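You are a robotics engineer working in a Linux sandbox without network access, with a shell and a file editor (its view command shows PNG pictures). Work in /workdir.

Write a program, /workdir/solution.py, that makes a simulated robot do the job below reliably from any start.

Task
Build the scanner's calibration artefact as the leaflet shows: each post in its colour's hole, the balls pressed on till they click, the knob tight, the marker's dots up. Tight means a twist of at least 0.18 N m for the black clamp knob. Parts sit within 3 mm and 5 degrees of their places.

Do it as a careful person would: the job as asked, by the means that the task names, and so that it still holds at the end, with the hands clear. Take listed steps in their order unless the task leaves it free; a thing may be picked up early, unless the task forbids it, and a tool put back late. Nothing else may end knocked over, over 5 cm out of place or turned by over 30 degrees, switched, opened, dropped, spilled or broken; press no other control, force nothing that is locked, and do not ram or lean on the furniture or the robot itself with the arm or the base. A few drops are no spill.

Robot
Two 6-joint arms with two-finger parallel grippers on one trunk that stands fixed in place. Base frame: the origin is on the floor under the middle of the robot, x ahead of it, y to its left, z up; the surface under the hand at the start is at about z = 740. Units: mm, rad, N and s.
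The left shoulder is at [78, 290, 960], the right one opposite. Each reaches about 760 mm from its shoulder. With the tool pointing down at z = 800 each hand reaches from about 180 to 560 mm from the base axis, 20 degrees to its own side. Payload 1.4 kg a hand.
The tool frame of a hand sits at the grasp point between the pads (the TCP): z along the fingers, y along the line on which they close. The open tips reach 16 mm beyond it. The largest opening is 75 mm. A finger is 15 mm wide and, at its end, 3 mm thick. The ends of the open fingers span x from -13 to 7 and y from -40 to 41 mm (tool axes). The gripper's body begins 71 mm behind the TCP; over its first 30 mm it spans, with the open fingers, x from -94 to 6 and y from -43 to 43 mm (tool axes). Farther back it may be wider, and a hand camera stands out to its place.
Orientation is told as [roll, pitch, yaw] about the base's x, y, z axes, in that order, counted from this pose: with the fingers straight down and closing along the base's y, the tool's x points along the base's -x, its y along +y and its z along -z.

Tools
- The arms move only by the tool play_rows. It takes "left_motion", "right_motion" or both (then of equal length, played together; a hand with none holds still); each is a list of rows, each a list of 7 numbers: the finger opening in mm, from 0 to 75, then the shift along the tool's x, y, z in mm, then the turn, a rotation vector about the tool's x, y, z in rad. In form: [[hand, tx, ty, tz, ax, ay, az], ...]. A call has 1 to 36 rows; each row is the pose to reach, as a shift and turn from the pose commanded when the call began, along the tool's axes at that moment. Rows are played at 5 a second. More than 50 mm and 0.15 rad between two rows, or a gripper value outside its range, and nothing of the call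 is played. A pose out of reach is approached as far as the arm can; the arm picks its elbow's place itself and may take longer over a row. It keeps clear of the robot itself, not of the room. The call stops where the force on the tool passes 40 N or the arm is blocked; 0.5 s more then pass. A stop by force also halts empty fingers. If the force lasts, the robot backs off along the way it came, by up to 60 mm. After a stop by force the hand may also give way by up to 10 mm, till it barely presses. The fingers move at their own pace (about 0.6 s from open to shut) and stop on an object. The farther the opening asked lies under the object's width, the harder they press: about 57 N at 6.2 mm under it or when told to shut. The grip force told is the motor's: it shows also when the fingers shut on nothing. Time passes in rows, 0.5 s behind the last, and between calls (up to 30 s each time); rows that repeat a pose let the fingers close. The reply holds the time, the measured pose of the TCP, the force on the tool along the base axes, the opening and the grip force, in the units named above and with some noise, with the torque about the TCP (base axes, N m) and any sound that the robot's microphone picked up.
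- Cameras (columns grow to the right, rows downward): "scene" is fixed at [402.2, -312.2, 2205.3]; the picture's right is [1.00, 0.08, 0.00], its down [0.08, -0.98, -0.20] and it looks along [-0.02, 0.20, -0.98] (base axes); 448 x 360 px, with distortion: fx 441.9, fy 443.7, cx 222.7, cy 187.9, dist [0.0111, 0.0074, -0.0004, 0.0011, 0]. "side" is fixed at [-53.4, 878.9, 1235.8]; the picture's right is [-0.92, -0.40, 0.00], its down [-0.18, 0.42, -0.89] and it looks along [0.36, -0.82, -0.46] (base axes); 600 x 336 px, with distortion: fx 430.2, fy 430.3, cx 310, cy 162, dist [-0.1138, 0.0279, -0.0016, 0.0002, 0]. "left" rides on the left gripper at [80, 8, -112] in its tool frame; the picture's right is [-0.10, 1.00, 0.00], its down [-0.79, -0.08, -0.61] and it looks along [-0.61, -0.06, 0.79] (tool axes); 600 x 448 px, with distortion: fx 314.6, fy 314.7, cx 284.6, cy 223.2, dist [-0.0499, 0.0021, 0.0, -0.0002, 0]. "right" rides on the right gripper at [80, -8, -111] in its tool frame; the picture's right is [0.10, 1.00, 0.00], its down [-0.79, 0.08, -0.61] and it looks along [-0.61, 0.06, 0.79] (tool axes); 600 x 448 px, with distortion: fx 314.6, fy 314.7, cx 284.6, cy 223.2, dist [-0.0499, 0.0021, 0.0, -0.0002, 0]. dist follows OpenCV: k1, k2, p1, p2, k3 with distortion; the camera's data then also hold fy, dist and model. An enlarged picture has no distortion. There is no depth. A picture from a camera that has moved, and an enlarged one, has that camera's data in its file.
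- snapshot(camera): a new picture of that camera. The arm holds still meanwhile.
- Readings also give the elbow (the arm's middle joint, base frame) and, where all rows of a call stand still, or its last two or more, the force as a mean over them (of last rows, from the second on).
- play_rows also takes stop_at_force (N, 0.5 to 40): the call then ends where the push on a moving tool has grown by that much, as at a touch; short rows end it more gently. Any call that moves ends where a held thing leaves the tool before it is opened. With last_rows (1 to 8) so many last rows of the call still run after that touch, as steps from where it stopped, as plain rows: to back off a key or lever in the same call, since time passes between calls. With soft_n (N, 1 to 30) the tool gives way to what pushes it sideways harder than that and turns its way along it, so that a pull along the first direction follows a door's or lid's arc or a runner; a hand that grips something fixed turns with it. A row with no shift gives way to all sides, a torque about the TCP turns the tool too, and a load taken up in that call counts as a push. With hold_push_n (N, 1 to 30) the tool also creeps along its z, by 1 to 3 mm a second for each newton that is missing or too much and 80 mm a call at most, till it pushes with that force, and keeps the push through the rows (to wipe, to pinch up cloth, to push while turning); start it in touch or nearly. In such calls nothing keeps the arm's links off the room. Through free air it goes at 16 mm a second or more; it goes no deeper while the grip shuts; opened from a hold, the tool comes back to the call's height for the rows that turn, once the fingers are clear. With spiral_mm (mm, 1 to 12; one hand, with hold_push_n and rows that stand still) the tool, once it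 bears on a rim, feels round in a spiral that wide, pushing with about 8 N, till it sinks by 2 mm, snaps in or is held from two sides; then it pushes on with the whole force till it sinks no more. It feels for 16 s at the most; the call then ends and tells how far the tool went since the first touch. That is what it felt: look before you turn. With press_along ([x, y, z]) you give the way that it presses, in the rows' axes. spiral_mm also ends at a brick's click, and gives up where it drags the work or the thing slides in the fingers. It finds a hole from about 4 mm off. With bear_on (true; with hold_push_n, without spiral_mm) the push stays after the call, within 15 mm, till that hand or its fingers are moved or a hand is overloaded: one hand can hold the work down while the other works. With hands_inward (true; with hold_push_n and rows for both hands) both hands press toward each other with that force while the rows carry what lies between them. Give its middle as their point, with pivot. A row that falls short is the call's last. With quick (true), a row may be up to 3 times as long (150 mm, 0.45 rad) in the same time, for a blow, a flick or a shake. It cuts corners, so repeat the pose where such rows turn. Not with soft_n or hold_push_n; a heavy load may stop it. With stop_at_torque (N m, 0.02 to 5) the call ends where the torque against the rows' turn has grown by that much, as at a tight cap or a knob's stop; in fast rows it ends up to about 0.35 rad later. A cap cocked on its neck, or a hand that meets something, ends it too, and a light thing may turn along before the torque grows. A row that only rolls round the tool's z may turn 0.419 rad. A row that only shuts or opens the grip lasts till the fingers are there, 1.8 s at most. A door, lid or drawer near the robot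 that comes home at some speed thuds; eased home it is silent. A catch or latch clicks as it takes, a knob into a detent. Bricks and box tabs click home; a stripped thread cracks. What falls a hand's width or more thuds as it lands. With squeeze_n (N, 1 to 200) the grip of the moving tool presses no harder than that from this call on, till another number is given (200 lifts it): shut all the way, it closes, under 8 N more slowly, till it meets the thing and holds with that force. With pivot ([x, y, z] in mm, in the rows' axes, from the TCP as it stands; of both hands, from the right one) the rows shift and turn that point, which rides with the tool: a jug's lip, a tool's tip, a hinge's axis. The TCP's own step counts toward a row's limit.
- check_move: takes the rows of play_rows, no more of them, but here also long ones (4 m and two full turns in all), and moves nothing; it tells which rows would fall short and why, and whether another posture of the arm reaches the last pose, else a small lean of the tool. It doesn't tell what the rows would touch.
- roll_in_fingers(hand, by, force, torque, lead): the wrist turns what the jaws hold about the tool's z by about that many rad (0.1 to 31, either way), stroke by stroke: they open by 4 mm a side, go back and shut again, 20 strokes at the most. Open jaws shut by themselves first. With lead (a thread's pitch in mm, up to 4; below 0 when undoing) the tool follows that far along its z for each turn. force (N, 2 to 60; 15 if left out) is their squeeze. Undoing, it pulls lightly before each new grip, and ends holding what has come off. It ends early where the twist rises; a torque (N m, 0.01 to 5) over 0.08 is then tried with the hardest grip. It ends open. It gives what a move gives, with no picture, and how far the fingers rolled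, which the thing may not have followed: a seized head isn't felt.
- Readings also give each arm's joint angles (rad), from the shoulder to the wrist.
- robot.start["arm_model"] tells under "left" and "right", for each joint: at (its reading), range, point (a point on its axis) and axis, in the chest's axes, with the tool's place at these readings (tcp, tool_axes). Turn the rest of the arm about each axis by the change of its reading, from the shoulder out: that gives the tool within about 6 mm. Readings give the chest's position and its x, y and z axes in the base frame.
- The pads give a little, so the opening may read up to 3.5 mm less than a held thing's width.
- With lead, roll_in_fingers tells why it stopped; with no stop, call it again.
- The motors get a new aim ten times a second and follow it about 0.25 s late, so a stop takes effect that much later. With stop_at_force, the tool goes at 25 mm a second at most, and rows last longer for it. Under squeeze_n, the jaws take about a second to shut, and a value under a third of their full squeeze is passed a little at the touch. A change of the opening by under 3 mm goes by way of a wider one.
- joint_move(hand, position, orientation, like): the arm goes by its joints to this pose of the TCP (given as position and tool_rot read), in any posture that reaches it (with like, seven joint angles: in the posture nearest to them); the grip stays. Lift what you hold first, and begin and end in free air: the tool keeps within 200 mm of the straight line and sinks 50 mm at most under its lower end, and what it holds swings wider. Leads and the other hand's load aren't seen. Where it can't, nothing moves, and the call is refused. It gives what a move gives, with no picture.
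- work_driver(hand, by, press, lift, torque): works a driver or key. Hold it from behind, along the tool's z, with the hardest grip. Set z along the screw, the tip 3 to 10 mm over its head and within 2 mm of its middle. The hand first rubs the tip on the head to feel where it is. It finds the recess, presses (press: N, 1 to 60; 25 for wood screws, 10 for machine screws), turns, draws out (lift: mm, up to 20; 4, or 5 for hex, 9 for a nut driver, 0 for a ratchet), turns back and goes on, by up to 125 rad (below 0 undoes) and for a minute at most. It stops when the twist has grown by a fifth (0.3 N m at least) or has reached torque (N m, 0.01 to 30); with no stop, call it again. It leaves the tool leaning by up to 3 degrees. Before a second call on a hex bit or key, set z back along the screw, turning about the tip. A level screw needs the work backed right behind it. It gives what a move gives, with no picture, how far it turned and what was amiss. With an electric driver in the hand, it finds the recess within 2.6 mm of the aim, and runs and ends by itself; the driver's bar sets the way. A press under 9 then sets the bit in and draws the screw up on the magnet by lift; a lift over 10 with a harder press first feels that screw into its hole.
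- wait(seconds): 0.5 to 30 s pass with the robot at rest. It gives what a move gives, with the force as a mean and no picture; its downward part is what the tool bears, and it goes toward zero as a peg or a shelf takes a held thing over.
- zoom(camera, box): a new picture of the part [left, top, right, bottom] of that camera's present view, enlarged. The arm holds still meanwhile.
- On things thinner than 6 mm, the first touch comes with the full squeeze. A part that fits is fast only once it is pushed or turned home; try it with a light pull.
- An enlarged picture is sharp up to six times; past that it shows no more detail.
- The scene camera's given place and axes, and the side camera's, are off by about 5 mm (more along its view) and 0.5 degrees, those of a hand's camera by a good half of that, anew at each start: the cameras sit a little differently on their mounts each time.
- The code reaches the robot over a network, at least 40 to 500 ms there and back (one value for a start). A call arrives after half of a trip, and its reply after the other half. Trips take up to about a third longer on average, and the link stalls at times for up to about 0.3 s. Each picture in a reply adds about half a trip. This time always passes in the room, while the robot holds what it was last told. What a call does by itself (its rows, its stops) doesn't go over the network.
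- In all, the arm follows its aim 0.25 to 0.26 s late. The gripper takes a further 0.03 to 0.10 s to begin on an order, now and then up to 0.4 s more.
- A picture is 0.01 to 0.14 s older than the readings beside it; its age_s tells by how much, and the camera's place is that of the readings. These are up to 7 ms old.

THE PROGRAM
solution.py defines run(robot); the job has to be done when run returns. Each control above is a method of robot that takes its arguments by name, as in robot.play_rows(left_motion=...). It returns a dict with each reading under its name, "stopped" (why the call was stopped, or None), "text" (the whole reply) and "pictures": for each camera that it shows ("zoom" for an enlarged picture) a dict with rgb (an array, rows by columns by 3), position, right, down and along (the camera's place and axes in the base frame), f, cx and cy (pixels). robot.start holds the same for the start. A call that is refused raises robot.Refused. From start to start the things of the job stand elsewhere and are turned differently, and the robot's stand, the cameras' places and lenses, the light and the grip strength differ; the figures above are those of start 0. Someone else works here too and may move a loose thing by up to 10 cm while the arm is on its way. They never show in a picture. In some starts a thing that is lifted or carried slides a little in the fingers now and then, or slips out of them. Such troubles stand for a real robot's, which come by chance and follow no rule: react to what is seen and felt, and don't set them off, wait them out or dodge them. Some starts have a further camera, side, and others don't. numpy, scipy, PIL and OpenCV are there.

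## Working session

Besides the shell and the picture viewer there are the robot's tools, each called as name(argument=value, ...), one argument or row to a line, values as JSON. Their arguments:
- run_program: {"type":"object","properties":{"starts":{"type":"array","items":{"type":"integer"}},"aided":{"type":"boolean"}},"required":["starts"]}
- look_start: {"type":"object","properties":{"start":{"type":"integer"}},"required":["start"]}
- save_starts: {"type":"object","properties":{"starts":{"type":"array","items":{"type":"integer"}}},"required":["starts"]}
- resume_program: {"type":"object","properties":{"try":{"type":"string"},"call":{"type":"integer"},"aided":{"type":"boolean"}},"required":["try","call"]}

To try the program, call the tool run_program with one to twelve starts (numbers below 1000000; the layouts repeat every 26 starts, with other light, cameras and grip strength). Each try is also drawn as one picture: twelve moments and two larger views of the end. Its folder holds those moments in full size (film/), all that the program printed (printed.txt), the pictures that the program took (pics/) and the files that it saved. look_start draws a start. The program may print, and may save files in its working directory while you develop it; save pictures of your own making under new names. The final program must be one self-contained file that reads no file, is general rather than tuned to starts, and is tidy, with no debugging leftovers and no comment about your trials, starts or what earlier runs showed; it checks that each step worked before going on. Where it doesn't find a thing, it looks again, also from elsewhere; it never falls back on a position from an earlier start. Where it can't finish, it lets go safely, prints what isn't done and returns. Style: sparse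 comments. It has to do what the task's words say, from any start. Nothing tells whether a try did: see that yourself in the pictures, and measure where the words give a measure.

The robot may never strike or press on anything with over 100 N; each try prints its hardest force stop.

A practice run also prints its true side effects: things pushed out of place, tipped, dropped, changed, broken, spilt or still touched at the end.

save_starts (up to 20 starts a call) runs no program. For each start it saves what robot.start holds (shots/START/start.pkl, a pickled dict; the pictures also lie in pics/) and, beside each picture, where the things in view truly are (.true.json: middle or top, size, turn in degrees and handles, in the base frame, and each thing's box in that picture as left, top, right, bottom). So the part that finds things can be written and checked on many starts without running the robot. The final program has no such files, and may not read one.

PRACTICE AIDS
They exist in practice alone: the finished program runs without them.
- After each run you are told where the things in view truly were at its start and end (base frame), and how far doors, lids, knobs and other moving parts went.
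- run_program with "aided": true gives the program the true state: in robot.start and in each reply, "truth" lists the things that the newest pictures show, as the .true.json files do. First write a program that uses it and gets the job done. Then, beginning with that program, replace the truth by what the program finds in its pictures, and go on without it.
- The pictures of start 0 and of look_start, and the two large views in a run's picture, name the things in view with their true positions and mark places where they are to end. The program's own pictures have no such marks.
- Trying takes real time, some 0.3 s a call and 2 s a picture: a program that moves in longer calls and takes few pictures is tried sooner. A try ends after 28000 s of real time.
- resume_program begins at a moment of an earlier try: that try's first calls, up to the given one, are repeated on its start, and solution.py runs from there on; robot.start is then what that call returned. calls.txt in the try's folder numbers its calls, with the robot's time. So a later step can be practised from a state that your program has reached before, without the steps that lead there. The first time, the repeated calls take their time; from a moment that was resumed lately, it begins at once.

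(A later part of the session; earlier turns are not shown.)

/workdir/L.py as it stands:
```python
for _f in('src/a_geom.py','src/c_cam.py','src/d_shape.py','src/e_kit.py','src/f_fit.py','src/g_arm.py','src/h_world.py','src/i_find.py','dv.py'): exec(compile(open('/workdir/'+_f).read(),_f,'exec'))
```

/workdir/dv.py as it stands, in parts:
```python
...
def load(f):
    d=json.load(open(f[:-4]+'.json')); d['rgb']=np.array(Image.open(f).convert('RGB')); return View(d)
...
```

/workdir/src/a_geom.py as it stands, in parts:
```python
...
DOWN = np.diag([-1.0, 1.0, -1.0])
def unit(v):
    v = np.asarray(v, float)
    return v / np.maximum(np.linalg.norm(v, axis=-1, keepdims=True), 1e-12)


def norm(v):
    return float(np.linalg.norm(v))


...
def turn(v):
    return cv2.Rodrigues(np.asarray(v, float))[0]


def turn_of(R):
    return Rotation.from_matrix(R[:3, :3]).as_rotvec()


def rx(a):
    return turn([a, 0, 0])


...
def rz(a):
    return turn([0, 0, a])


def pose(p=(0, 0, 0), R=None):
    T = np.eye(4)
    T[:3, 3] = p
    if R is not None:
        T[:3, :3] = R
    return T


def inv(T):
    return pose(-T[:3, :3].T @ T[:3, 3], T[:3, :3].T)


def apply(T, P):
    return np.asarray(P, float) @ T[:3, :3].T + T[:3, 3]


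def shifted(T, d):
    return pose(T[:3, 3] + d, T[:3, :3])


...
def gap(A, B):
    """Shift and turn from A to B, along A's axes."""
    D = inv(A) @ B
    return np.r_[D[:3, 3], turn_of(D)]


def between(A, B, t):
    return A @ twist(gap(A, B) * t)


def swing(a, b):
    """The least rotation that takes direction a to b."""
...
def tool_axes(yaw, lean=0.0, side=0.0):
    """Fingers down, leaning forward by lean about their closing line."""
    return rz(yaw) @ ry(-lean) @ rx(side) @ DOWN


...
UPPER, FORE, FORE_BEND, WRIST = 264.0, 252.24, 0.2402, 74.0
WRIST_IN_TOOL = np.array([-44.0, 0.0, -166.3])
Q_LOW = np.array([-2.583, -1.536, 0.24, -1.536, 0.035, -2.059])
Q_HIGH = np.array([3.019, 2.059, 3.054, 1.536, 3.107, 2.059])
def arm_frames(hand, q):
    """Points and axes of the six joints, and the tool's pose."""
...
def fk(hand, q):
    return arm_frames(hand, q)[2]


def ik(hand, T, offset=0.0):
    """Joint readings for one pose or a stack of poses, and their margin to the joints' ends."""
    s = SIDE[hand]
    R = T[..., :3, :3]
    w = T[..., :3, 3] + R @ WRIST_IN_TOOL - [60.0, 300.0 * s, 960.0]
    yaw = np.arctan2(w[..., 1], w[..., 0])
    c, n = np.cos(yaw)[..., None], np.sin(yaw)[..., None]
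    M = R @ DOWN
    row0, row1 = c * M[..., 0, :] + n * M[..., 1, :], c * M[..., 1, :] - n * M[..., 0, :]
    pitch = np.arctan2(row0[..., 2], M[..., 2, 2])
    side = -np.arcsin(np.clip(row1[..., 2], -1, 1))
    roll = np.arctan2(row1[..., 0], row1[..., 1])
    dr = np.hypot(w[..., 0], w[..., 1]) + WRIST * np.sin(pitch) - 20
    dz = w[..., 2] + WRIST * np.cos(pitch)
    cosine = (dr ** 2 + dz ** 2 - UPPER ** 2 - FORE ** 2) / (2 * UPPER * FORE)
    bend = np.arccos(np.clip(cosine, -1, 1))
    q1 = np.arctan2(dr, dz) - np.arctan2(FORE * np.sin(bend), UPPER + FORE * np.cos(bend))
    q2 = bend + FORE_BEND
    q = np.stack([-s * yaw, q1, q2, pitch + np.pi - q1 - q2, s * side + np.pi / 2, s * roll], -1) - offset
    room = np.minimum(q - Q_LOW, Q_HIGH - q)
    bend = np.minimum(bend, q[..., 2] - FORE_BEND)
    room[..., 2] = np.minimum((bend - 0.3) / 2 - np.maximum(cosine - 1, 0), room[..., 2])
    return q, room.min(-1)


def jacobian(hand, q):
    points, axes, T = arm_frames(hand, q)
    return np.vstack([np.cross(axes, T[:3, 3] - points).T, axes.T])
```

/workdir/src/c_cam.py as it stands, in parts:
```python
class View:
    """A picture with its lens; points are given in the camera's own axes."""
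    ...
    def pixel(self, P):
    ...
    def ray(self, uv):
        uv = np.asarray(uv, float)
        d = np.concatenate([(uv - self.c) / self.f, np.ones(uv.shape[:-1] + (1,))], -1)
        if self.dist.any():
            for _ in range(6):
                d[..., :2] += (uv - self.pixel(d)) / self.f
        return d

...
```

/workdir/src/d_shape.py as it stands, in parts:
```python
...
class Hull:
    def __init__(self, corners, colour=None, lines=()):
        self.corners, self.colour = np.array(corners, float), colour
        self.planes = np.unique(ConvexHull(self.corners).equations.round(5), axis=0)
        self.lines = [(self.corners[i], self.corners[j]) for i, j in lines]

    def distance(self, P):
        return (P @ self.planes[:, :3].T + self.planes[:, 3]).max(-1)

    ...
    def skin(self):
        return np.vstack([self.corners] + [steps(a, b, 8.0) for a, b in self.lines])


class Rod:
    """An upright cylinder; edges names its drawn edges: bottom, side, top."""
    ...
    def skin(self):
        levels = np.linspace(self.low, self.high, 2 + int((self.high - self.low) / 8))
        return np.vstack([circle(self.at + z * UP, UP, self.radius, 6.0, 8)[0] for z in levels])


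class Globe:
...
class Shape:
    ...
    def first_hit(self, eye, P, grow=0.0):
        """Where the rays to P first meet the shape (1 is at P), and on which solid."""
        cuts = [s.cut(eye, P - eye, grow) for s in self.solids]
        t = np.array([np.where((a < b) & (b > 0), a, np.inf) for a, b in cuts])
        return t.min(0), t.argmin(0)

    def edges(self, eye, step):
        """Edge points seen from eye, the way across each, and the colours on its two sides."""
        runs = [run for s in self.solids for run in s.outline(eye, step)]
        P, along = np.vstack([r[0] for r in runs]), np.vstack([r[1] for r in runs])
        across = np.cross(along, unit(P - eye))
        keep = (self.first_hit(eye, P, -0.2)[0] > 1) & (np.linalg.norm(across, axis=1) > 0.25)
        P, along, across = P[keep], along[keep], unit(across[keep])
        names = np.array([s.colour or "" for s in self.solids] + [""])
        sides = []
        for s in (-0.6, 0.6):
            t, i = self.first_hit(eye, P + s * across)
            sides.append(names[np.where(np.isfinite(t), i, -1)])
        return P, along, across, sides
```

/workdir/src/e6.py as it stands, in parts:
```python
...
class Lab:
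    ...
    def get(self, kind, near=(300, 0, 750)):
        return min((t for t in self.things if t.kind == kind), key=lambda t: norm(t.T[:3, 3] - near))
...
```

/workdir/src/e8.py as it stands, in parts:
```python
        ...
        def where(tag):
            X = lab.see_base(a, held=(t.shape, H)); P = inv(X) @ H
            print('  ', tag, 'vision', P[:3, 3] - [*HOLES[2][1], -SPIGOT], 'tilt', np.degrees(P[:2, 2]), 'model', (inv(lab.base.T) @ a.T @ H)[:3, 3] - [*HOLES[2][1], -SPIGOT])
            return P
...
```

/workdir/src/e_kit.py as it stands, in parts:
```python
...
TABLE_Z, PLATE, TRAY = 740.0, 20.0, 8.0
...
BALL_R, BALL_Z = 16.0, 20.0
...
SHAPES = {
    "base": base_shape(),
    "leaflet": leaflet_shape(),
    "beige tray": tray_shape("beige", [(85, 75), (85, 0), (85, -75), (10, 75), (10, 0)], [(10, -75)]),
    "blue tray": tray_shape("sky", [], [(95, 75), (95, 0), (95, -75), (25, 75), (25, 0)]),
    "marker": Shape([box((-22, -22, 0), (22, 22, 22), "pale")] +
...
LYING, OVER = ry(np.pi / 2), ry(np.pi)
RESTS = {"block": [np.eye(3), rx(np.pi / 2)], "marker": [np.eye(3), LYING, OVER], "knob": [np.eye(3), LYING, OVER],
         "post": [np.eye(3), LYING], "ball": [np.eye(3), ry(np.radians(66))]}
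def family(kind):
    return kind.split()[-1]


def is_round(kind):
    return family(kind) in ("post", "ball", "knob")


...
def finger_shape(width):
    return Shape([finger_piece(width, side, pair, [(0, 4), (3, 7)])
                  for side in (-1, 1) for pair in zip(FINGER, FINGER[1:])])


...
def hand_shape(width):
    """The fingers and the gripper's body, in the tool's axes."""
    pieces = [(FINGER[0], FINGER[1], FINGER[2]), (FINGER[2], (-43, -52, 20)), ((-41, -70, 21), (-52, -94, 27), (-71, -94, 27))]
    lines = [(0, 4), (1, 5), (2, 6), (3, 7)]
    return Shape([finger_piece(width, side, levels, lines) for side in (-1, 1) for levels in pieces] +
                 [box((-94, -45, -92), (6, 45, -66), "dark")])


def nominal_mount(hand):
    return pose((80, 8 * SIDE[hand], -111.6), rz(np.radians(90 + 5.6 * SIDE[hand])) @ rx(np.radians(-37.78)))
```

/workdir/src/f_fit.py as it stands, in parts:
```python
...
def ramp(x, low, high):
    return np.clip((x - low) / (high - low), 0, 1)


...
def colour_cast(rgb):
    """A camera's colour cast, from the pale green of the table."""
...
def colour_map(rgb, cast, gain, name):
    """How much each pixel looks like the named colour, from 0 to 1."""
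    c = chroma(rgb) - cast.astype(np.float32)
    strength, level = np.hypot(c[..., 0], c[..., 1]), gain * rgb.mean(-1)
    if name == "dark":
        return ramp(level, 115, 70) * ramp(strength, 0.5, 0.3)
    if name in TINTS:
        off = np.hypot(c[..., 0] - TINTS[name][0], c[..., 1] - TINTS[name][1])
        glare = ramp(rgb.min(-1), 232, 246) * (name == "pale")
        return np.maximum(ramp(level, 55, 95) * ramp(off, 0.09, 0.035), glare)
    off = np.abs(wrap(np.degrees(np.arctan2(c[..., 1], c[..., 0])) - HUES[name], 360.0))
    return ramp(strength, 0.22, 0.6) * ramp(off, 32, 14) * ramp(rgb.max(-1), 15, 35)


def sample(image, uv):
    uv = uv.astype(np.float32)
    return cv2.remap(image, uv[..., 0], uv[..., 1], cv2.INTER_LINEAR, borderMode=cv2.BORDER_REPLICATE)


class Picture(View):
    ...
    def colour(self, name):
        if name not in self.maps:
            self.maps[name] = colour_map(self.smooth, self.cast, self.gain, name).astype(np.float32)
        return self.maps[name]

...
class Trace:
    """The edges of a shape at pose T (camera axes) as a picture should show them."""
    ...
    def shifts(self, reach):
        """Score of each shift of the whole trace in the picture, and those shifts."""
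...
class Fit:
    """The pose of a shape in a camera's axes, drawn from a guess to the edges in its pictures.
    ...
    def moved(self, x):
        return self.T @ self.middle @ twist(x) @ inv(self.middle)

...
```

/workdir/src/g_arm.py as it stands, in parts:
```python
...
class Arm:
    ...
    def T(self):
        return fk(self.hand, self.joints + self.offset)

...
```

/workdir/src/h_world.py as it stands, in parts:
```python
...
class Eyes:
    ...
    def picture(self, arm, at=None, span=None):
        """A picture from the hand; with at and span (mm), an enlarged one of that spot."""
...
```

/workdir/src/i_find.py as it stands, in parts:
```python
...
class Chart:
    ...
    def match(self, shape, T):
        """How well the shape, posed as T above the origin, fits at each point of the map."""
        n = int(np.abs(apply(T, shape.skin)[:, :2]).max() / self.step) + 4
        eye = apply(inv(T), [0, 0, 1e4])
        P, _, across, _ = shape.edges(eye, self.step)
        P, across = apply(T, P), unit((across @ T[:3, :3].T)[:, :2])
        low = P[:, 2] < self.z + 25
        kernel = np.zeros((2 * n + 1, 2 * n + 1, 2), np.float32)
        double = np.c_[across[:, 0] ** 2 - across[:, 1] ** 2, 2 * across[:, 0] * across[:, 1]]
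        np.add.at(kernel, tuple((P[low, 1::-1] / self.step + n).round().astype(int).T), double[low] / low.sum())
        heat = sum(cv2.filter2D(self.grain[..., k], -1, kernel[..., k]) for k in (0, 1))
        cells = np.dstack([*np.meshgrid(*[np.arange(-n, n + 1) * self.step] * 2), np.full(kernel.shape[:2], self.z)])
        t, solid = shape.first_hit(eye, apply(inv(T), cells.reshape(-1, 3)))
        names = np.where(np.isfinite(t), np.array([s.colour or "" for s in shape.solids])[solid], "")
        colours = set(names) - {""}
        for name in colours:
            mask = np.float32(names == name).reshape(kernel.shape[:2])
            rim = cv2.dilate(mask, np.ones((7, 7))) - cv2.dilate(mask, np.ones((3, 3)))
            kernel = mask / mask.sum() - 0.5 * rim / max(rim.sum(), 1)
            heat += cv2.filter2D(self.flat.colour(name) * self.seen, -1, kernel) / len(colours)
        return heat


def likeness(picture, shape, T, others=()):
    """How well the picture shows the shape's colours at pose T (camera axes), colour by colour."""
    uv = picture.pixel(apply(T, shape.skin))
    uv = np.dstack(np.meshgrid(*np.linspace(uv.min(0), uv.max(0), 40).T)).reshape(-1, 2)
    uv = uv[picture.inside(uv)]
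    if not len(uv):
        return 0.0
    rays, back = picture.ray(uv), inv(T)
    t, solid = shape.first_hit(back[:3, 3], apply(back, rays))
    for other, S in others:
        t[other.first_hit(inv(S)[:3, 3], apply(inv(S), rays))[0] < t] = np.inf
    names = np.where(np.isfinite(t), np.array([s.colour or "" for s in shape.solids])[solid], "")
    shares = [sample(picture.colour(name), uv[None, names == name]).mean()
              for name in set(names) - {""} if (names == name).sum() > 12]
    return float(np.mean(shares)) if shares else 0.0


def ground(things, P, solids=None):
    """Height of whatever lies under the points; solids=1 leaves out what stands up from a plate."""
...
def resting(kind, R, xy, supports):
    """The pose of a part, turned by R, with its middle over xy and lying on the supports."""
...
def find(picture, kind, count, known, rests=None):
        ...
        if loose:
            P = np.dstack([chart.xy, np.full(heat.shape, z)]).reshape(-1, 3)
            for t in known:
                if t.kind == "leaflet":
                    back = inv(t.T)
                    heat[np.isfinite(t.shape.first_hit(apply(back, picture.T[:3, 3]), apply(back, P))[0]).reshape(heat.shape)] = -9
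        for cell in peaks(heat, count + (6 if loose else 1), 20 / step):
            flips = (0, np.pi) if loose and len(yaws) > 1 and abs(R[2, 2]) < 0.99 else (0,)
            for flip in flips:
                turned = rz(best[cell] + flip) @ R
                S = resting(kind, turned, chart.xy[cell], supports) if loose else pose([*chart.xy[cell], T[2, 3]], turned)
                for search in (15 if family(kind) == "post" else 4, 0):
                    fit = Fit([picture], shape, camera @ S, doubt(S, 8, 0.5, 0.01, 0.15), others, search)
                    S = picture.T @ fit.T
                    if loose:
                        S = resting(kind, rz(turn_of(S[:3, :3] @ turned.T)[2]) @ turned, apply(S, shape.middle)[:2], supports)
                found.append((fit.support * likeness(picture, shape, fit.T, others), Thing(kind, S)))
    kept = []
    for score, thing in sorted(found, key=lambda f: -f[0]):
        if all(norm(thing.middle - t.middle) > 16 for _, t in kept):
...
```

View /workdir/v/a.png

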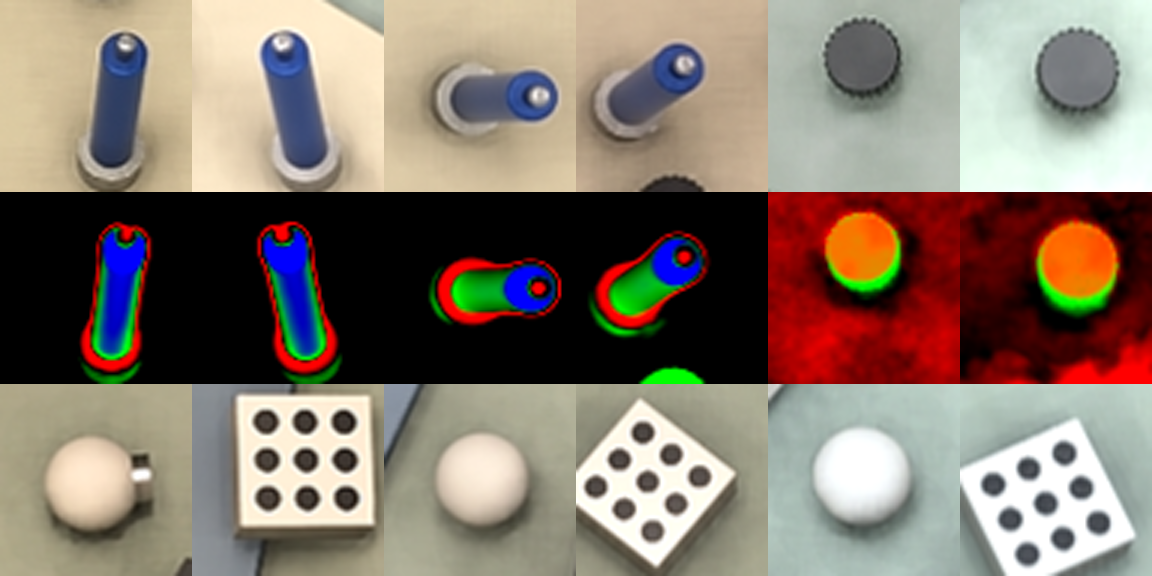

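```bash
cd /workdir && python3 - <<'EOF'
s=open('src/f_fit.py').read()
s=s.replace("return ramp(level, 115, 70) * ramp(strength, 0.5, 0.3)","return ramp(level, 135, 85) * ramp(strength, 0.5, 0.3)")
s=s.replace("    return ramp(strength, 0.22, 0.6) * ramp(off, 32, 14) * ramp(rgb.max(-1), 15, 35)",
"""    strength = strength + 0.15 * ramp(level, 105, 85) * (name == "blue")
    return ramp(strength, 0.22, 0.6) * ramp(off, 32, 14) * ramp(rgb.max(-1), 15, 35)""")
open('src/f_fit.py','w').write(s)
s=open('src/d_shape.py').read()
s=s.replace('''    def edges(self, eye, step):''','''    def colours(self, eye, P):
        t, solid = self.first_hit(eye, P)
        return t, np.where(np.isfinite(t), np.array([s.colour or "" for s in self.solids])[solid], "")

    def edges(self, eye, step):''')
s=s.replace('''        names = np.array([s.colour or "" for s in self.solids] + [""])
        sides = []
        for s in (-0.6, 0.6):
            t, i = self.first_hit(eye, P + s * across)
            sides.append(names[np.where(np.isfinite(t), i, -1)])
        return P, along, across, sides''','''        return P, along, across, [self.colours(eye, P + s * across)[1] for s in (-0.6, 0.6)]''')
open('src/d_shape.py','w').write(s)
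s=open('src/i_find.py').read()
s=s.replace('''        t, solid = shape.first_hit(eye, apply(inv(T), cells.reshape(-1, 3)))
        names = np.where(np.isfinite(t), np.array([s.colour or "" for s in shape.solids])[solid], "")
''','''        names = shape.colours(eye, apply(inv(T), cells.reshape(-1, 3)))[1]
''')
s=s.replace('''    t, solid = shape.first_hit(back[:3, 3], apply(back, rays))
    for other, S in others:
        t[other.first_hit(inv(S)[:3, 3], apply(inv(S), rays))[0] < t] = np.inf
    names = np.where(np.isfinite(t), np.array([s.colour or "" for s in shape.solids])[solid], "")
    shares = [sample(picture.colour(name), uv[None, names == name]).mean()
''','''    t, names = shape.colours(back[:3, 3], apply(back, rays))
    news = np.ones(len(uv))
    for other, S in others:
        depth, behind = other.colours(inv(S)[:3, 3], apply(inv(S), rays))
        news[behind == names] = 0.3
        names[depth < t] = ""
    shares = [(sample(picture.colour(name), uv[None])[0] * news)[names == name].mean()
''')
s=s.replace('''    """How well the picture shows the shape's colours at pose T (camera axes), colour by colour."""''','''    """How well the picture shows the shape's colours at pose T (camera axes), where no other thing explains them."""''')
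s=s.replace('''            for flip in flips:
                turned = rz(best[cell] + flip) @ R
                S = resting(kind, turned, chart.xy[cell], supports) if loose else pose([*chart.xy[cell], T[2, 3]], turned)
                for search in (15 if family(kind) == "post" else 4, 0):''','''            tall = family(kind) == "post" and len(yaws) == 1
            slant = (picture.T[:2, 3] - chart.xy[cell]) / (picture.T[2, 3] - z)
            for flip, rise in itertools.product(flips, (-20, 0, 20) if tall else (0,)):
                turned, xy = rz(best[cell] + flip) @ R, chart.xy[cell] + rise * slant
                S = resting(kind, turned, xy, supports) if loose else pose([*xy, T[2, 3]], turned)
                for search in (8 if tall else 4, 0):''')
open('src/i_find.py','w').write(s)
EOF
OMP_NUM_THREADS=1 python3 t10.py
```

```text
0 30s lea 32(31) bei 60(26) blu 67(0) bas 77(16) gre 56(21) ora 78(24) gre 67(17) kno 67(10) mar 46(8) red 56/53(33) yel 68/65(10) blu 51(18) bal 68/64/49/44/41(14)
    shift [ 6.71 -3.25] yaw -0.2 res max 1.9 (reference ball) mean 0.8 tilt errs []
1 32s lea 49(7) bei 62(31) blu 74(0) bas 65(21) gre 71(27) ora 78(23) gre 63(19) kno 55(12) mar 75(11) red 51/50(17) yel 67/55(10) blu 25(6) bal 67/51/49/48/43(20)
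    shift [-10.03   1.98] yaw -0.4 res max 5.2 (reference ball) mean 2.4 tilt errs [('medium step block', -4), ('reference ball', -67)]
2 32s lea 57(18) bei 36(0) blu 57(0) bas 72(21) gre 65(26) ora 69(26) gre 65(18) kno 67(30) mar 68(15) red 53/51(24) yel 63/61(11) blu 45(9) bal 61/44/44/44/43(24)
    shift [-1.89 -1.85] yaw -0.4 res max 3.5 (dot marker block) mean 1.9 tilt errs [('reference ball', -66)]
3 31s lea 36(21) bei 74(40) blu 55(0) bas 72(23) gre 79(32) ora 75(23) gre 64(17) kno 57(12) mar 68(9) red 53/52(11) yel 56/43(12) blu 28(11) bal 71/69/52/49/47(16)
    shift [ 8.24 -1.75] yaw -0.1 res max 2.0 (reference ball) mean 0.8 tilt errs [('reference ball', -110)]
4 33s lea 36(0) bei 45(18) blu 59(0) bas 78(23) gre 45(18) ora 79(24) gre 65(17) kno 68(13) mar 63(9) red 49/48(17) yel 56/47(14) blu 27(10) bal 66/63/61/40/39(15)
    shift [-6.57 -5.19] yaw -0.4 res max 1.8 (large step block) mean 0.7 tilt errs [('large step block', -7)]
5 37s lea 50(29) bei 60(27) blu 55(25) bas 78(23) gre 59(24) ora 71(23) gre 68(16) kno 60(18) mar 76(9) red 51/48(27) yel 63/60(7) blu 45(5) bal 74/50/49/46/44(14)
    shift [-13.38   0.17] yaw 0.1 res max 1.7 (reference ball) mean 0.9 tilt errs []
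7 34s lea 55(27) bei 58(23) blu 62(18) bas 79(25) gre 54(18) ora 72(24) gre 67(20) kno 57(12) mar 61(14) red 50/48(22) yel 63/63(21) blu 51(20) bal 55/55/42/41/37(13)
    shift [-6.05  0.93] yaw 0.3 res max 1.3 (reference ball) mean 0.5 tilt errs []
8 37s lea 33(31) bei 54(18) blu 60(0) bas 72(24) gre 61(24) ora 68(22) gre 61(17) kno 77(23) mar 75(17) red 49/49(11) yel 62/58(12) blu 22(9) bal 64/55/46/44/44(13)
    shift [-1.1   6.11] yaw -0.3 res max 1.8 (reference ball) mean 0.8 tilt errs []
9 39s lea 42(16) bei 48(0) blu 44(0) bas 81(0) gre 54(22) ora 68(22) gre 66(18) kno 51(11) mar 71(15) red 57/56(26) yel 68/66(14) blu 54(21) bal 59/57/49/49/45(18)
    shift [11.4  3.4] yaw -0.3 res max 3.7 (reference ball) mean 1.2 tilt errs [('reference ball', -67)]
10 40s lea 32(5) bei 40(0) blu 37(0) bas 73(21) gre 39(15) ora 71(22) gre 69(19) kno 64(19) mar 58(7) red 50/46(16) yel 65/57(11) blu 21(4) bal 48/43/38/36/33(14)
    shift [-4.91 -4.86] yaw -0.0 res max 4.6 (reference ball) mean 2.8 tilt errs [('large step block', -7), ('reference ball', -90)]
12 38s lea 44(16) bei 19(13) blu 47(29) bas 72(22) gre 48(21) ora 67(22) gre 74(21) kno 68(29) mar 42(11) red 52/50(31) yel 61/60(19) blu 46(15) bal 48/48/47/42/36(20)
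    shift [-14.58  10.03] yaw 0.4 res max 2.5 (black clamp knob) mean 1.0 tilt errs [('medium step block', 3)]
13 40s lea 28(20) bei 52(16) blu 50(0) bas 74(19) gre 58(23) ora 74(25) gre 71(20) kno 47(11) mar 50(9) red 58/48(12) yel 65/55(13) blu 23(9) bal 50/45/41/41/40(18)
    shift [ 0.55 -6.5 ] yaw -0.1 res max 2.0 (reference ball) mean 0.9 tilt errs []
14 34s lea 41(23) bei 59(0) blu 64(36) bas 76(24) gre 62(26) ora 74(25) gre 67(16) kno 59(11) mar 68(7) red 57/48(22) yel 56/55(13) blu 17(5) bal 65/59/57/45/38(16)
    shift [ 7.44 -2.88] yaw -0.1 res max 1.8 (reference ball) mean 0.8 tilt errs []
15 39s lea 43(0) bei 69(26) blu 54(0) bas 57(21) gre 73(30) ora 77(24) gre 67(20) kno 83(35) mar 75(6) red 60/57(13) yel 63/57(13) blu 22(11) bal 78/71/71/51/49(15)
    shift [ -2.46 -10.41] yaw -0.4 res max 5.5 (reference ball) mean 2.1 tilt errs []
18 38s lea 43(0) bei 52(0) blu 44(23) bas 76(21) gre 56(21) ora 77(22) gre 64(20) kno 53(21) mar 69(6) red 59/55(41) yel 62/56(12) blu 21(11) bal 79/73/53/50/49(13)
    shift [-6.44 -4.12] yaw -0.4 res max 1.5 (reference ball) mean 0.7 tilt errs [('dot marker block', -6)]
19 35s lea 43(24) bei 55(29) blu 63(36) bas 76(23) gre 71(25) ora 79(28) gre 71(19) kno 69(11) mar 53(6) red 53/50(11) yel 63/59(11) blu 26(7) bal 65/61/50/46/45(16)
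    shift [-11.33  -2.77] yaw 0.6 res max 3.5 (dot marker block) mean 1.0 tilt errs [('dot marker block', 12)]
```

```bash
cd /workdir && mkdir -p old && cp -r src old/src_0200 && cat > src/g_arm.py <<'EOF'


# Moving an arm whose joints are soft and stick, and whose readings are off by a constant angle each.

STICK = np.radians([0.5, 1.5, 1.1, 0.9, 0.75, 0.85])
DROOP = np.radians([0.0, -0.27, 0.0, 0.0, 0.0, 0.0])
PLAY = np.radians([0.2, 0.08, 0.0, 0.08, 0.1, 0.08])
STIFFNESS = np.array([80e3, 80e3, 80e3, 10e3, 10e3, 10e3])
PARK = np.array([-1.55, -0.25, 2.0, np.pi - 1.75, np.pi / 2, 0.0])


class Trouble(Exception):
    """A step went wrong and has to be taken again."""


def read_pose(reply, hand):
    R = Rotation.from_euler("xyz", reply[hand + "_tool_rot"]).as_matrix() @ DOWN
    return pose(reply[hand + "_position"], R)


class Arm:
    def __init__(self, robot, hand):
        self.robot, self.hand = robot, hand
        self.offset, self.shift, self.mount = np.zeros(6), np.zeros(3), nominal_mount(hand)
        self.take(robot.start)
        self.aim, self.grip, self.slack = self.q.copy(), 75.0, np.zeros(6)
        self.lag = {way: DROOP + way * STICK for way in (-1, 1)}
        self.sounds = ""

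    def take(self, reply):
        self.reply = reply
        self.q = ik(self.hand, read_pose(reply, self.hand))[0]
        self.width = reply[self.hand + "_grip_width"]

    def at(self, q):
        return shifted(fk(self.hand, q + self.offset), self.shift)

    @property
    def T(self):
        return self.at(self.q + self.slack)

    def reach(self, T):
        T = np.array(T)
        T[..., :3, 3] -= self.shift
        return ik(self.hand, T, self.offset)

    def solve(self, T):
        """The readings for the nearest pose within reach."""
        return np.clip(self.reach(T)[0], Q_LOW + 0.04, Q_HIGH - 0.04)

    def jacobian(self, point):
        points, axes, _ = arm_frames(self.hand, self.q + self.offset)
        return np.vstack([np.cross(axes, point - self.shift - points).T, axes.T])

    def rows(self, path):
        start = fk(self.hand, self.aim)
        return [[float(self.grip), *map(float, gap(start, fk(self.hand, q)))] for q in path]

    def pace(self, path, step=45.0, spin=0.14):
        """The path with rows put in wherever it would go too fast."""
        paced, last = [], self.aim
        for q in path:
            q = np.clip(q, Q_LOW + 0.005, Q_HIGH - 0.005)
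            for n in range(1, 200):
                part = np.linspace(last, q, n + 1)
                poses = [fk(self.hand, p) for p in part]
                d = np.array([gap(a, b) for a, b in zip(poses, poses[1:])])
                if np.linalg.norm(d[:, :3], axis=1).max() < step and np.linalg.norm(d[:, 3:], axis=1).max() < spin:
                    break
            paced += list(part[1:])
            last = q
        return paced

    def play(self, path, grip=None, **options):
        self.grip = self.grip if grip is None else grip
        path = self.pace(path)
        motor, link = self.q, self.q + self.slack
        for q in path:
            motor = np.clip(motor, q - DROOP - STICK, q - DROOP + STICK)
            link = np.clip(link, motor - PLAY, motor + PLAY)
        self.slack = link - motor
        for i in range(0, len(path), 36):
            part = path[i:i + 36]
            self.take(self.robot.play_rows(**{self.hand + "_motion": self.rows(part)}, **options))
            self.aim = np.array(part[-1])
            self.sounds += str(self.reply.get("sound", ""))
            if self.reply["stopped"]:
                self.aim = self.q.copy()
                return self.reply["stopped"]

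    def sync(self, q=None):
        """Go by the joints, which makes the commanded pose known again."""
        q = self.q + DROOP if q is None else q
        T = fk(self.hand, q)
        rot = Rotation.from_matrix(T[:3, :3] @ DOWN).as_euler("xyz")
        self.take(self.robot.joint_move(hand=self.hand, position=T[:3, 3].tolist(), orientation=rot.tolist(),
                                        like=np.insert(q, 2, 0.0).tolist()))
        self.aim = np.array(q)

    def line(self, A, B, step):
        d = gap(A, B)
        n = max(1, int(np.ceil(max(norm(d[:3]), 300 * norm(d[3:])) / step)))
        return [self.solve(between(A, B, (i + 1) / n)) for i in range(n)]

    def lead(self, path):
        """Commands that make the sticking joints follow a path from where they are."""
        commands, at, lag = [], self.q.copy(), DROOP
        for q in path:
            moves = np.abs(q - at) > 0.2 * STICK
            lag = np.where(moves, np.where(q > at, self.lag[1], self.lag[-1]), lag)
            at = np.where(moves, q, at)
            commands.append(at + lag)
        return commands

    def glide(self, T, step=8.0, **options):
        line = [q - self.slack for q in self.line(self.T, T, step)]
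        path = self.lead(line)
        return self.play([self.q + 0.8 * (path[0] - line[0])] + path + path[-1:], **options)

    def trim(self, dq):
        """Move single joints a little: each backs off, then comes at its goal from one side; q1 from above."""
        way = np.sign(dq)
        way[1] = abs(way[1])
        goal = self.q + self.slack + dq + np.where(way, way * PLAY, -self.slack)
        last = goal + np.where(way > 0, self.lag[1], np.where(way < 0, self.lag[-1], DROOP))
        self.play([last - k * way * STICK for k in (3, 3, 2, 1, 0, 0)])
        for side, lag in self.lag.items():
            lag += 0.25 * (way == side) * np.clip(goal - self.q, -0.6 * STICK, 0.6 * STICK)

    def push(self, point, force, shake=1.0):
        """Press straight down on point; the wrist shakes so that friction takes no side force."""
        q = self.q + DROOP - force / 0.88 * self.jacobian(point)[2] / STIFFNESS
        wrist = shake * STICK * [0, 0, 0, 1, 1, 0.8]
        beats = [q + k * wrist * [1, 1, 1, a, b, b] for k in (1.7, 1.4, 1.1) for a, b in ((1, 1), (-1, 1), (-1, -1), (1, -1))]
        return self.play([(self.aim + q) / 2, q] + (beats if shake else []) + [q, q])

    def relax(self):
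        return self.play([self.q + DROOP] * 2)

    def squeeze(self, grip, **options):
        return self.play([self.aim], grip, **options)
EOF
python3 - <<'EOF'
s=open('/workdir/src/a_geom.py').read()
s=s.replace('''    bend = np.arccos(np.clip(cosine, -1, 1))
    q1 =''','''    full = np.arccos(np.clip(cosine, -1, 1))
    bend = np.maximum(full, 0.25)
    q1 =''')
s=s.replace('''    bend = np.minimum(bend, q[..., 2] - FORE_BEND)
''','''    bend = np.minimum(full, q[..., 2] - FORE_BEND)
''')
s=s.replace("Q_LOW = np.array([-2.583, -1.536, 0.24,","Q_LOW = np.array([-2.583, -1.536, 0.36,")
s=s[:s.index("\n\ndef jacobian")]
open('/workdir/src/a_geom.py','w').write(s)
s=open('/workdir/src/d_shape.py').read()
s=s.replace('''    def distance(self, P):
        return (P @ self.planes[:, :3].T''','''    def moved(self, d):
        return Hull(self.corners + d, self.colour, self.ends)

    def distance(self, P):
        return (P @ self.planes[:, :3].T''')
s=s.replace("self.corners, self.colour = np.array(corners, float), colour","self.corners, self.colour, self.ends = np.array(corners, float), colour, lines")
s=s.replace('''    def distance(self, P):
        d = np.linalg.norm((P - self.at)''','''    def moved(self, d):
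        return Rod(self.radius, self.low + d[2], self.high + d[2], self.colour, (self.at + d)[:2], self.edges)

    def distance(self, P):
        d = np.linalg.norm((P - self.at)''')
s=s.replace('''    def distance(self, P):
        return np.linalg.norm(P - self.at, axis=-1)''','''    def moved(self, d):
        return Globe(self.radius, self.at + d, self.colour)

    def distance(self, P):
        return np.linalg.norm(P - self.at, axis=-1)''')
open('/workdir/src/d_shape.py','w').write(s)
s=open('/workdir/src/e_kit.py').read()
s=s.replace('''"block": [np.eye(3), rx(np.pi / 2)]''','''"block": [np.eye(3)]''')
open('/workdir/src/e_kit.py','w').write(s)
EOF
cat > src/h_world.py <<'EOF'


class Thing:
    def __init__(self, kind, T):
        self.kind, self.shape, self.T = kind, SHAPES[kind], T

    @property
    def middle(self):
        return apply(self.T, self.shape.middle)


class Eye:
    """A hand's camera, and the calibration of its arm from sightings of things that were surveyed."""

    def __init__(self, robot, arm):
        self.robot, self.arm, self.sightings = robot, arm, []
        data = robot.start["pictures"][arm.hand]
        self.lens, self.cast = View(data), colour_cast(data["rgb"])
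        fit = Fit([Picture(data, self.cast)], finger_shape(arm.width), inv(arm.mount), [2.0] * 3 + [0.004] * 3, search=5)
        arm.mount = inv(fit.T)

    @property
    def T(self):
        return self.arm.T @ self.arm.mount

    def picture(self, at=None, span=None):
        """A picture from the hand; with at and span (mm), an enlarged one of that spot."""
        hand, lens = self.arm.hand, self.lens
        if at is None:
            data = self.robot.snapshot(camera=hand)["pictures"][hand]
        else:
            P = apply(inv(self.T), at)
            half = lens.size / 2 * np.clip(span * lens.f[0] / abs(P[2]) / lens.size[1], 0.2, 1.0)
            middle = np.clip(lens.pixel(P), half, lens.size - half)
            corners = [int(v) for v in (*(middle - half), *(middle + half))]
            data = self.robot.zoom(camera=hand, box=corners)["pictures"]["zoom"]
        picture = Picture(data, self.cast)
        picture.T = self.T
        return picture

    def hiding(self, things=()):
        """The hand and these things, in the camera's axes."""
        back = inv(self.T)
        return [(hand_shape(round(self.arm.width)), inv(self.arm.mount))] + [(t.shape, back @ t.T) for t in things]

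    def learn(self, seen, known, noise):
        """Fit the arm's offsets anew, with one more thing seen at one pose (camera axes) and known at another."""
        arm = self.arm
        self.sightings.append((arm.q + arm.slack, arm.mount @ seen, known, np.array(noise, float)))
        x = np.r_[arm.offset, arm.shift]
        prior = np.r_[np.full(6, 0.05), 10.0, 10.0, 1.5] ** -2
        for stage in range(5):
            A, b = np.diag(prior), -prior * x
            for q, X, W, sigma in self.sightings:
                points, axes, T = arm_frames(arm.hand, q + x[:6])
                S = T @ X
                J = np.c_[np.vstack([np.cross(axes, S[:3, 3] - points).T, axes.T]), np.eye(6)[:, :3]] / sigma[:, None]
                e = np.r_[W[:3, 3] - S[:3, 3] - x[6:], turn_of(W @ inv(S))] / sigma
                w = 1 / (1 + e @ e / 30) if stage > 1 else 1.0
                A, b = A + w * J.T @ J, b + w * J.T @ e
            x += np.linalg.solve(A, b)
        arm.offset, arm.shift = x[:6], x[6:]


def wide_fit(picture, shape, guess, others, search, rolls, sizes):
    """The best of several fits, started turned about the line of sight and nearer or farther."""
    middle, starts = apply(guess, shape.middle), []
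    for roll, size in itertools.product(rolls, sizes):
        T = shifted(pose(R=turn(roll * unit(middle))) @ guess, (size - 1) * middle)
        trace = Trace(picture, shape, T, others)
        if len(trace.P) > 8:
            score, grid = trace.shifts(search * trace.scale)
            mid = trace.uv.mean(0)
            starts.append((score.max(), pose(R=swing(picture.ray(mid), picture.ray(mid + grid[score.argmax()]))) @ T))
    fits = []
    for T in [T for _, T in sorted(starts, key=lambda s: -s[0])[:3]] or [guess]:
        for _ in range(2):
            fit = Fit([picture], shape, T, [15] * 3 + [0.08] * 3, others)
            T = fit.T
        fits.append(fit)
    return max(fits, key=lambda f: f.support)
EOF
cat > src/j_plan.py <<'EOF'


# Room for the hands, and the choice of grips.

CELL, CORNER = 2.0, np.array([-300.0, -1000.0])
SWELL = (3, 6, 12, 24)


class Relief:
    """The heights of everything in the room, as maps swollen sideways by several margins."""

    def __init__(self, things):
        xy = CORNER + CELL * np.dstack(np.meshgrid(np.arange(650), np.arange(1000), indexing="ij"))
        z = np.where((xy[..., 0] < 132) & (np.abs(xy[..., 1]) < 480), 902, TABLE_Z).astype(np.float32)
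        for thing in things:
            P = apply(thing.T, thing.shape.skin)
            (a, b), (c, d) = self.cell(P.min(0) - 4), self.cell(P.max(0) + 4)
            part = xy[a:c, b:d].reshape(-1, 2)
            if len(part):
                z[a:c, b:d] = np.maximum(z[a:c, b:d], ground([thing], np.c_[part, part[:, 0]]).reshape(c - a, d - b))
        self.maps = [cv2.dilate(z, cv2.getStructuringElement(cv2.MORPH_ELLIPSE, (r + 1 - r % 2,) * 2)) for r in SWELL]

    @staticmethod
    def cell(P):
        return np.clip((P[..., :2] - CORNER) / CELL + 0.5, 0, [649, 999]).astype(int)

    def clearance(self, P, level):
        """How far points lie above whatever is near them."""
        cells = self.cell(P)
        return P[..., 2] - self.maps[level][cells[..., 0], cells[..., 1]]


@functools.lru_cache(None)
def hand_points(width):
    """Points on the fingers, the body, the camera and the wrist, and the room that each needs below it."""
    palm = [(x, y, -66) for x in np.linspace(-94, 6, 7) for y in np.linspace(-45, 45, 7)]
    lumps = [Globe(r, at).skin() for r, at in ((38, (88, 0, -122)), (52, WRIST_IN_TOOL), (55, (-44, 0, -240)))]
    P = np.unique(np.vstack([hand_shape(width).skin, palm, *lumps]).round(1), axis=0)
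    return P, 1.2 + 0.045 * (16 - P[:, 2])


def part_width(kind):
    return float(np.ptp(SHAPES[kind].skin[:, 1]))


def opening(kind):
    return min(75, round(part_width(kind)) + 18)


def symmetries(kind):
    n = 24 if is_round(kind) else 4 if kind == "marker" else 2
    return np.array([pose(R=rz(2 * np.pi * k / n)) for k in range(n)])


@functools.lru_cache(None)
def grips(kind):
    """Tool poses in the part's axes, all closing along its y, and how poor a hold each one gives."""
    top = SHAPES[kind].skin[:, 2].max()
    points = {"block": [(x, z, 11, abs(x) / 15 + (z - 6) / 4) for x in (-14, 0, 14) for z in (6, 7.5, 9, 10.5)],
              "marker": [(x, z, d, abs(x) / 10 + abs(z - 11) / 8 + d / 10) for x in (-6, 0, 6) for z in (11, 15) for d in (7, 11)],
              "knob": [(0, 18, d, d / 10) for d in (7, 11)],
              "ball": [(0, BALL_Z, d, d / 6) for d in (4, 8)],
              "post": [(0, z, d, d / 6 + abs(z - 0.62 * top) / 40) for z in np.arange(top - 16, 27, -7) for d in (4, 10, 12)]}
    hand = hand_points(opening(kind))[0]
    poses, costs = [], []
    for x, z, depth, cost in points[family(kind)]:
        for lean in np.radians(np.arange(-48, 49, 6) if family(kind) == "block" else np.arange(-180, 180, 6)):
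            G = pose([x, 0, z], tool_axes(0, lean)) @ pose([2, 0, -depth])
            if SHAPES[kind].distance(apply(G, hand)).min() > 4:
                poses.append(G)
                costs.append(cost)
    return np.array(poses), np.array(costs)


def stance_cost(arm, relief, T, width, lean=0.25):
    """How poor each of a stack of tool poses is: little reach or room to spare, or leaning otherwise than by lean."""
    higher = T.copy()
    higher[..., 2, 3] += 35
    margin = np.minimum(arm.reach(T)[1], arm.reach(higher)[1] + 0.03)
    able = (margin > 0.05) & (T[..., 2, 2] < -0.55)
    cost = np.full(margin.shape, np.inf)
    if able.any():
        S, (points, room) = T[able], hand_points(width)
        P = np.einsum("nij,kj->nki", S[:, :3, :3], points) + S[:, None, :3, 3]
        free = [(relief.clearance(P, level) > room).all(1) for level in range(3)]
        leans = np.arctan2(-S[:, 2, 0], -S[:, 2, 2])
        q = arm.reach(S)[0]
        cost[able] = (np.select(free[::-1], [0, 0.7, 3], np.inf) + 4 * ramp(margin[able], 0.2, 0.05) ** 2 + 0.3 * np.abs(q[:, 5]) +
                      np.abs(q[:, 4] - np.pi / 2) + 4 * (leans - lean) ** 2 + 20 * np.abs(S[:, 2, 1] - np.median(np.abs(S[:, 2, 1])) * 0) ** 2)
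    return cost


def grip_costs(arms, relief, kind, T, lean=0.25):
    """For each arm, grip and equivalent pose of a part at T: the cost of holding it so."""
    tool = (T @ symmetries(kind))[None] @ grips(kind)[0][:, None]
    return np.array([stance_cost(arm, relief, tool, opening(kind), lean) for arm in arms])


def plan(arms, relief, part, goal, spots):
    """The first move of the cheapest way to the goal, if need be by way of rests on the table.

    Returns the cost, the arm, the tool's pose in the part's axes, the part's next pose and whether that is the goal.
    """
    kind = part.kind
    G, holds = grips(kind)
    here = grip_costs(arms, relief, kind, part.T)
    start = here.min(-1) + holds
    stops = [goal]
    tables = [1.5 * grip_costs(arms, relief, kind, goal, 0.42 if kind == "ball" else 0.25)]
    rest = np.zeros(1)
    if (start + tables[0].min(-1)).min() > 9:
        for R in RESTS[family(kind)]:
            upright = is_round(kind) and abs(R[2, 2]) > 0.99
            for xy, yaw in itertools.product(spots, np.radians([0] if upright else np.arange(0, 360, 30))):
                if R[2, 2] > 0.99 or part.T[2, 2] < -0.3:
                    T = resting(kind, rz(yaw) @ R, (0, 0), [])
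                    stops.append(shifted(T, [*xy, 0]))
                    tables.append(grip_costs(arms, relief, kind, stops[-1]))
        rest = np.r_[0, np.full(len(stops) - 1, np.inf)]
    best = np.array([table.min(-1) for table in tables])
    for _ in range(3):
        onward = (best + rest[:, None, None]).min(0) + holds
        rest[1:] = (best[1:] + onward).min((1, 2), initial=np.inf) + 4
    total = best + rest[:, None, None] + start
    n, a, g = np.unravel_index(total.argmin(), total.shape)
    S = symmetries(kind)
    taken = S[here[a, g].argmin()]
    return total[n, a, g], arms[a], taken @ G[g], stops[n] @ S[tables[n][a, g].argmin()] @ inv(taken), n == 0
EOF
sed -i 's/ + 20 \* np.abs(S\[:, 2, 1\] - np.median(np.abs(S\[:, 2, 1\])) \* 0) \*\* 2)/ + 20 * S[:, 2, 1] ** 2)/' src/j_plan.py
cat >> src/e_kit.py <<'EOF'
EOF
cat > L.py <<'EOF'
for _f in('src/a_geom.py','src/c_cam.py','src/d_shape.py','src/e_kit.py','src/f_fit.py','src/g_arm.py','src/h_world.py','src/i_find.py','src/j_plan.py','src/k_job.py','dv.py'): exec(compile(open('/workdir/'+_f).read(),_f,'exec'))
EOF
ls runs/014_start17 runs/014_start17/pics | head -20; grep -n -i "sound\|click" runs/*/printed.txt | head -3; python3 -c "
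import pickle;s=pickle.load(open('shots/0/start.pkl','rb'));print(s.keys())"; sed -n 30,36p runs/014_start17/calls.txt
```

```text
runs/014_start17:
calls.txt
film
film.png
log.pkl
pics
printed.txt
solution.py

runs/014_start17/pics:
041_left.json
041_left.png
046_zoom.json
046_zoom.png
047_left.json
047_left.png
054_left.json
054_left.png
061_left.json
061_left.png
dict_keys(['stopped', 'text', 'time_s', 'left_position', 'left_tool_rot', 'left_force', 'left_torque', 'left_grip_width', 'left_grasp_force', 'left_joint angles', 'left_elbow', 'right_position', 'right_tool_rot', 'right_force', 'right_torque', 'right_grip_width', 'right_grasp_force', 'right_joint angles', 'right_elbow', 'chest position', 'chest axes', 'pictures', 'arm_model'])
30 67.2 s play_rows
31 68.9 s play_rows
32 72.7 s play_rows
33 73.0 s zoom
34 73.5 s snapshot
35 77.8 s play_rows
36 81.7 s play_rows
```

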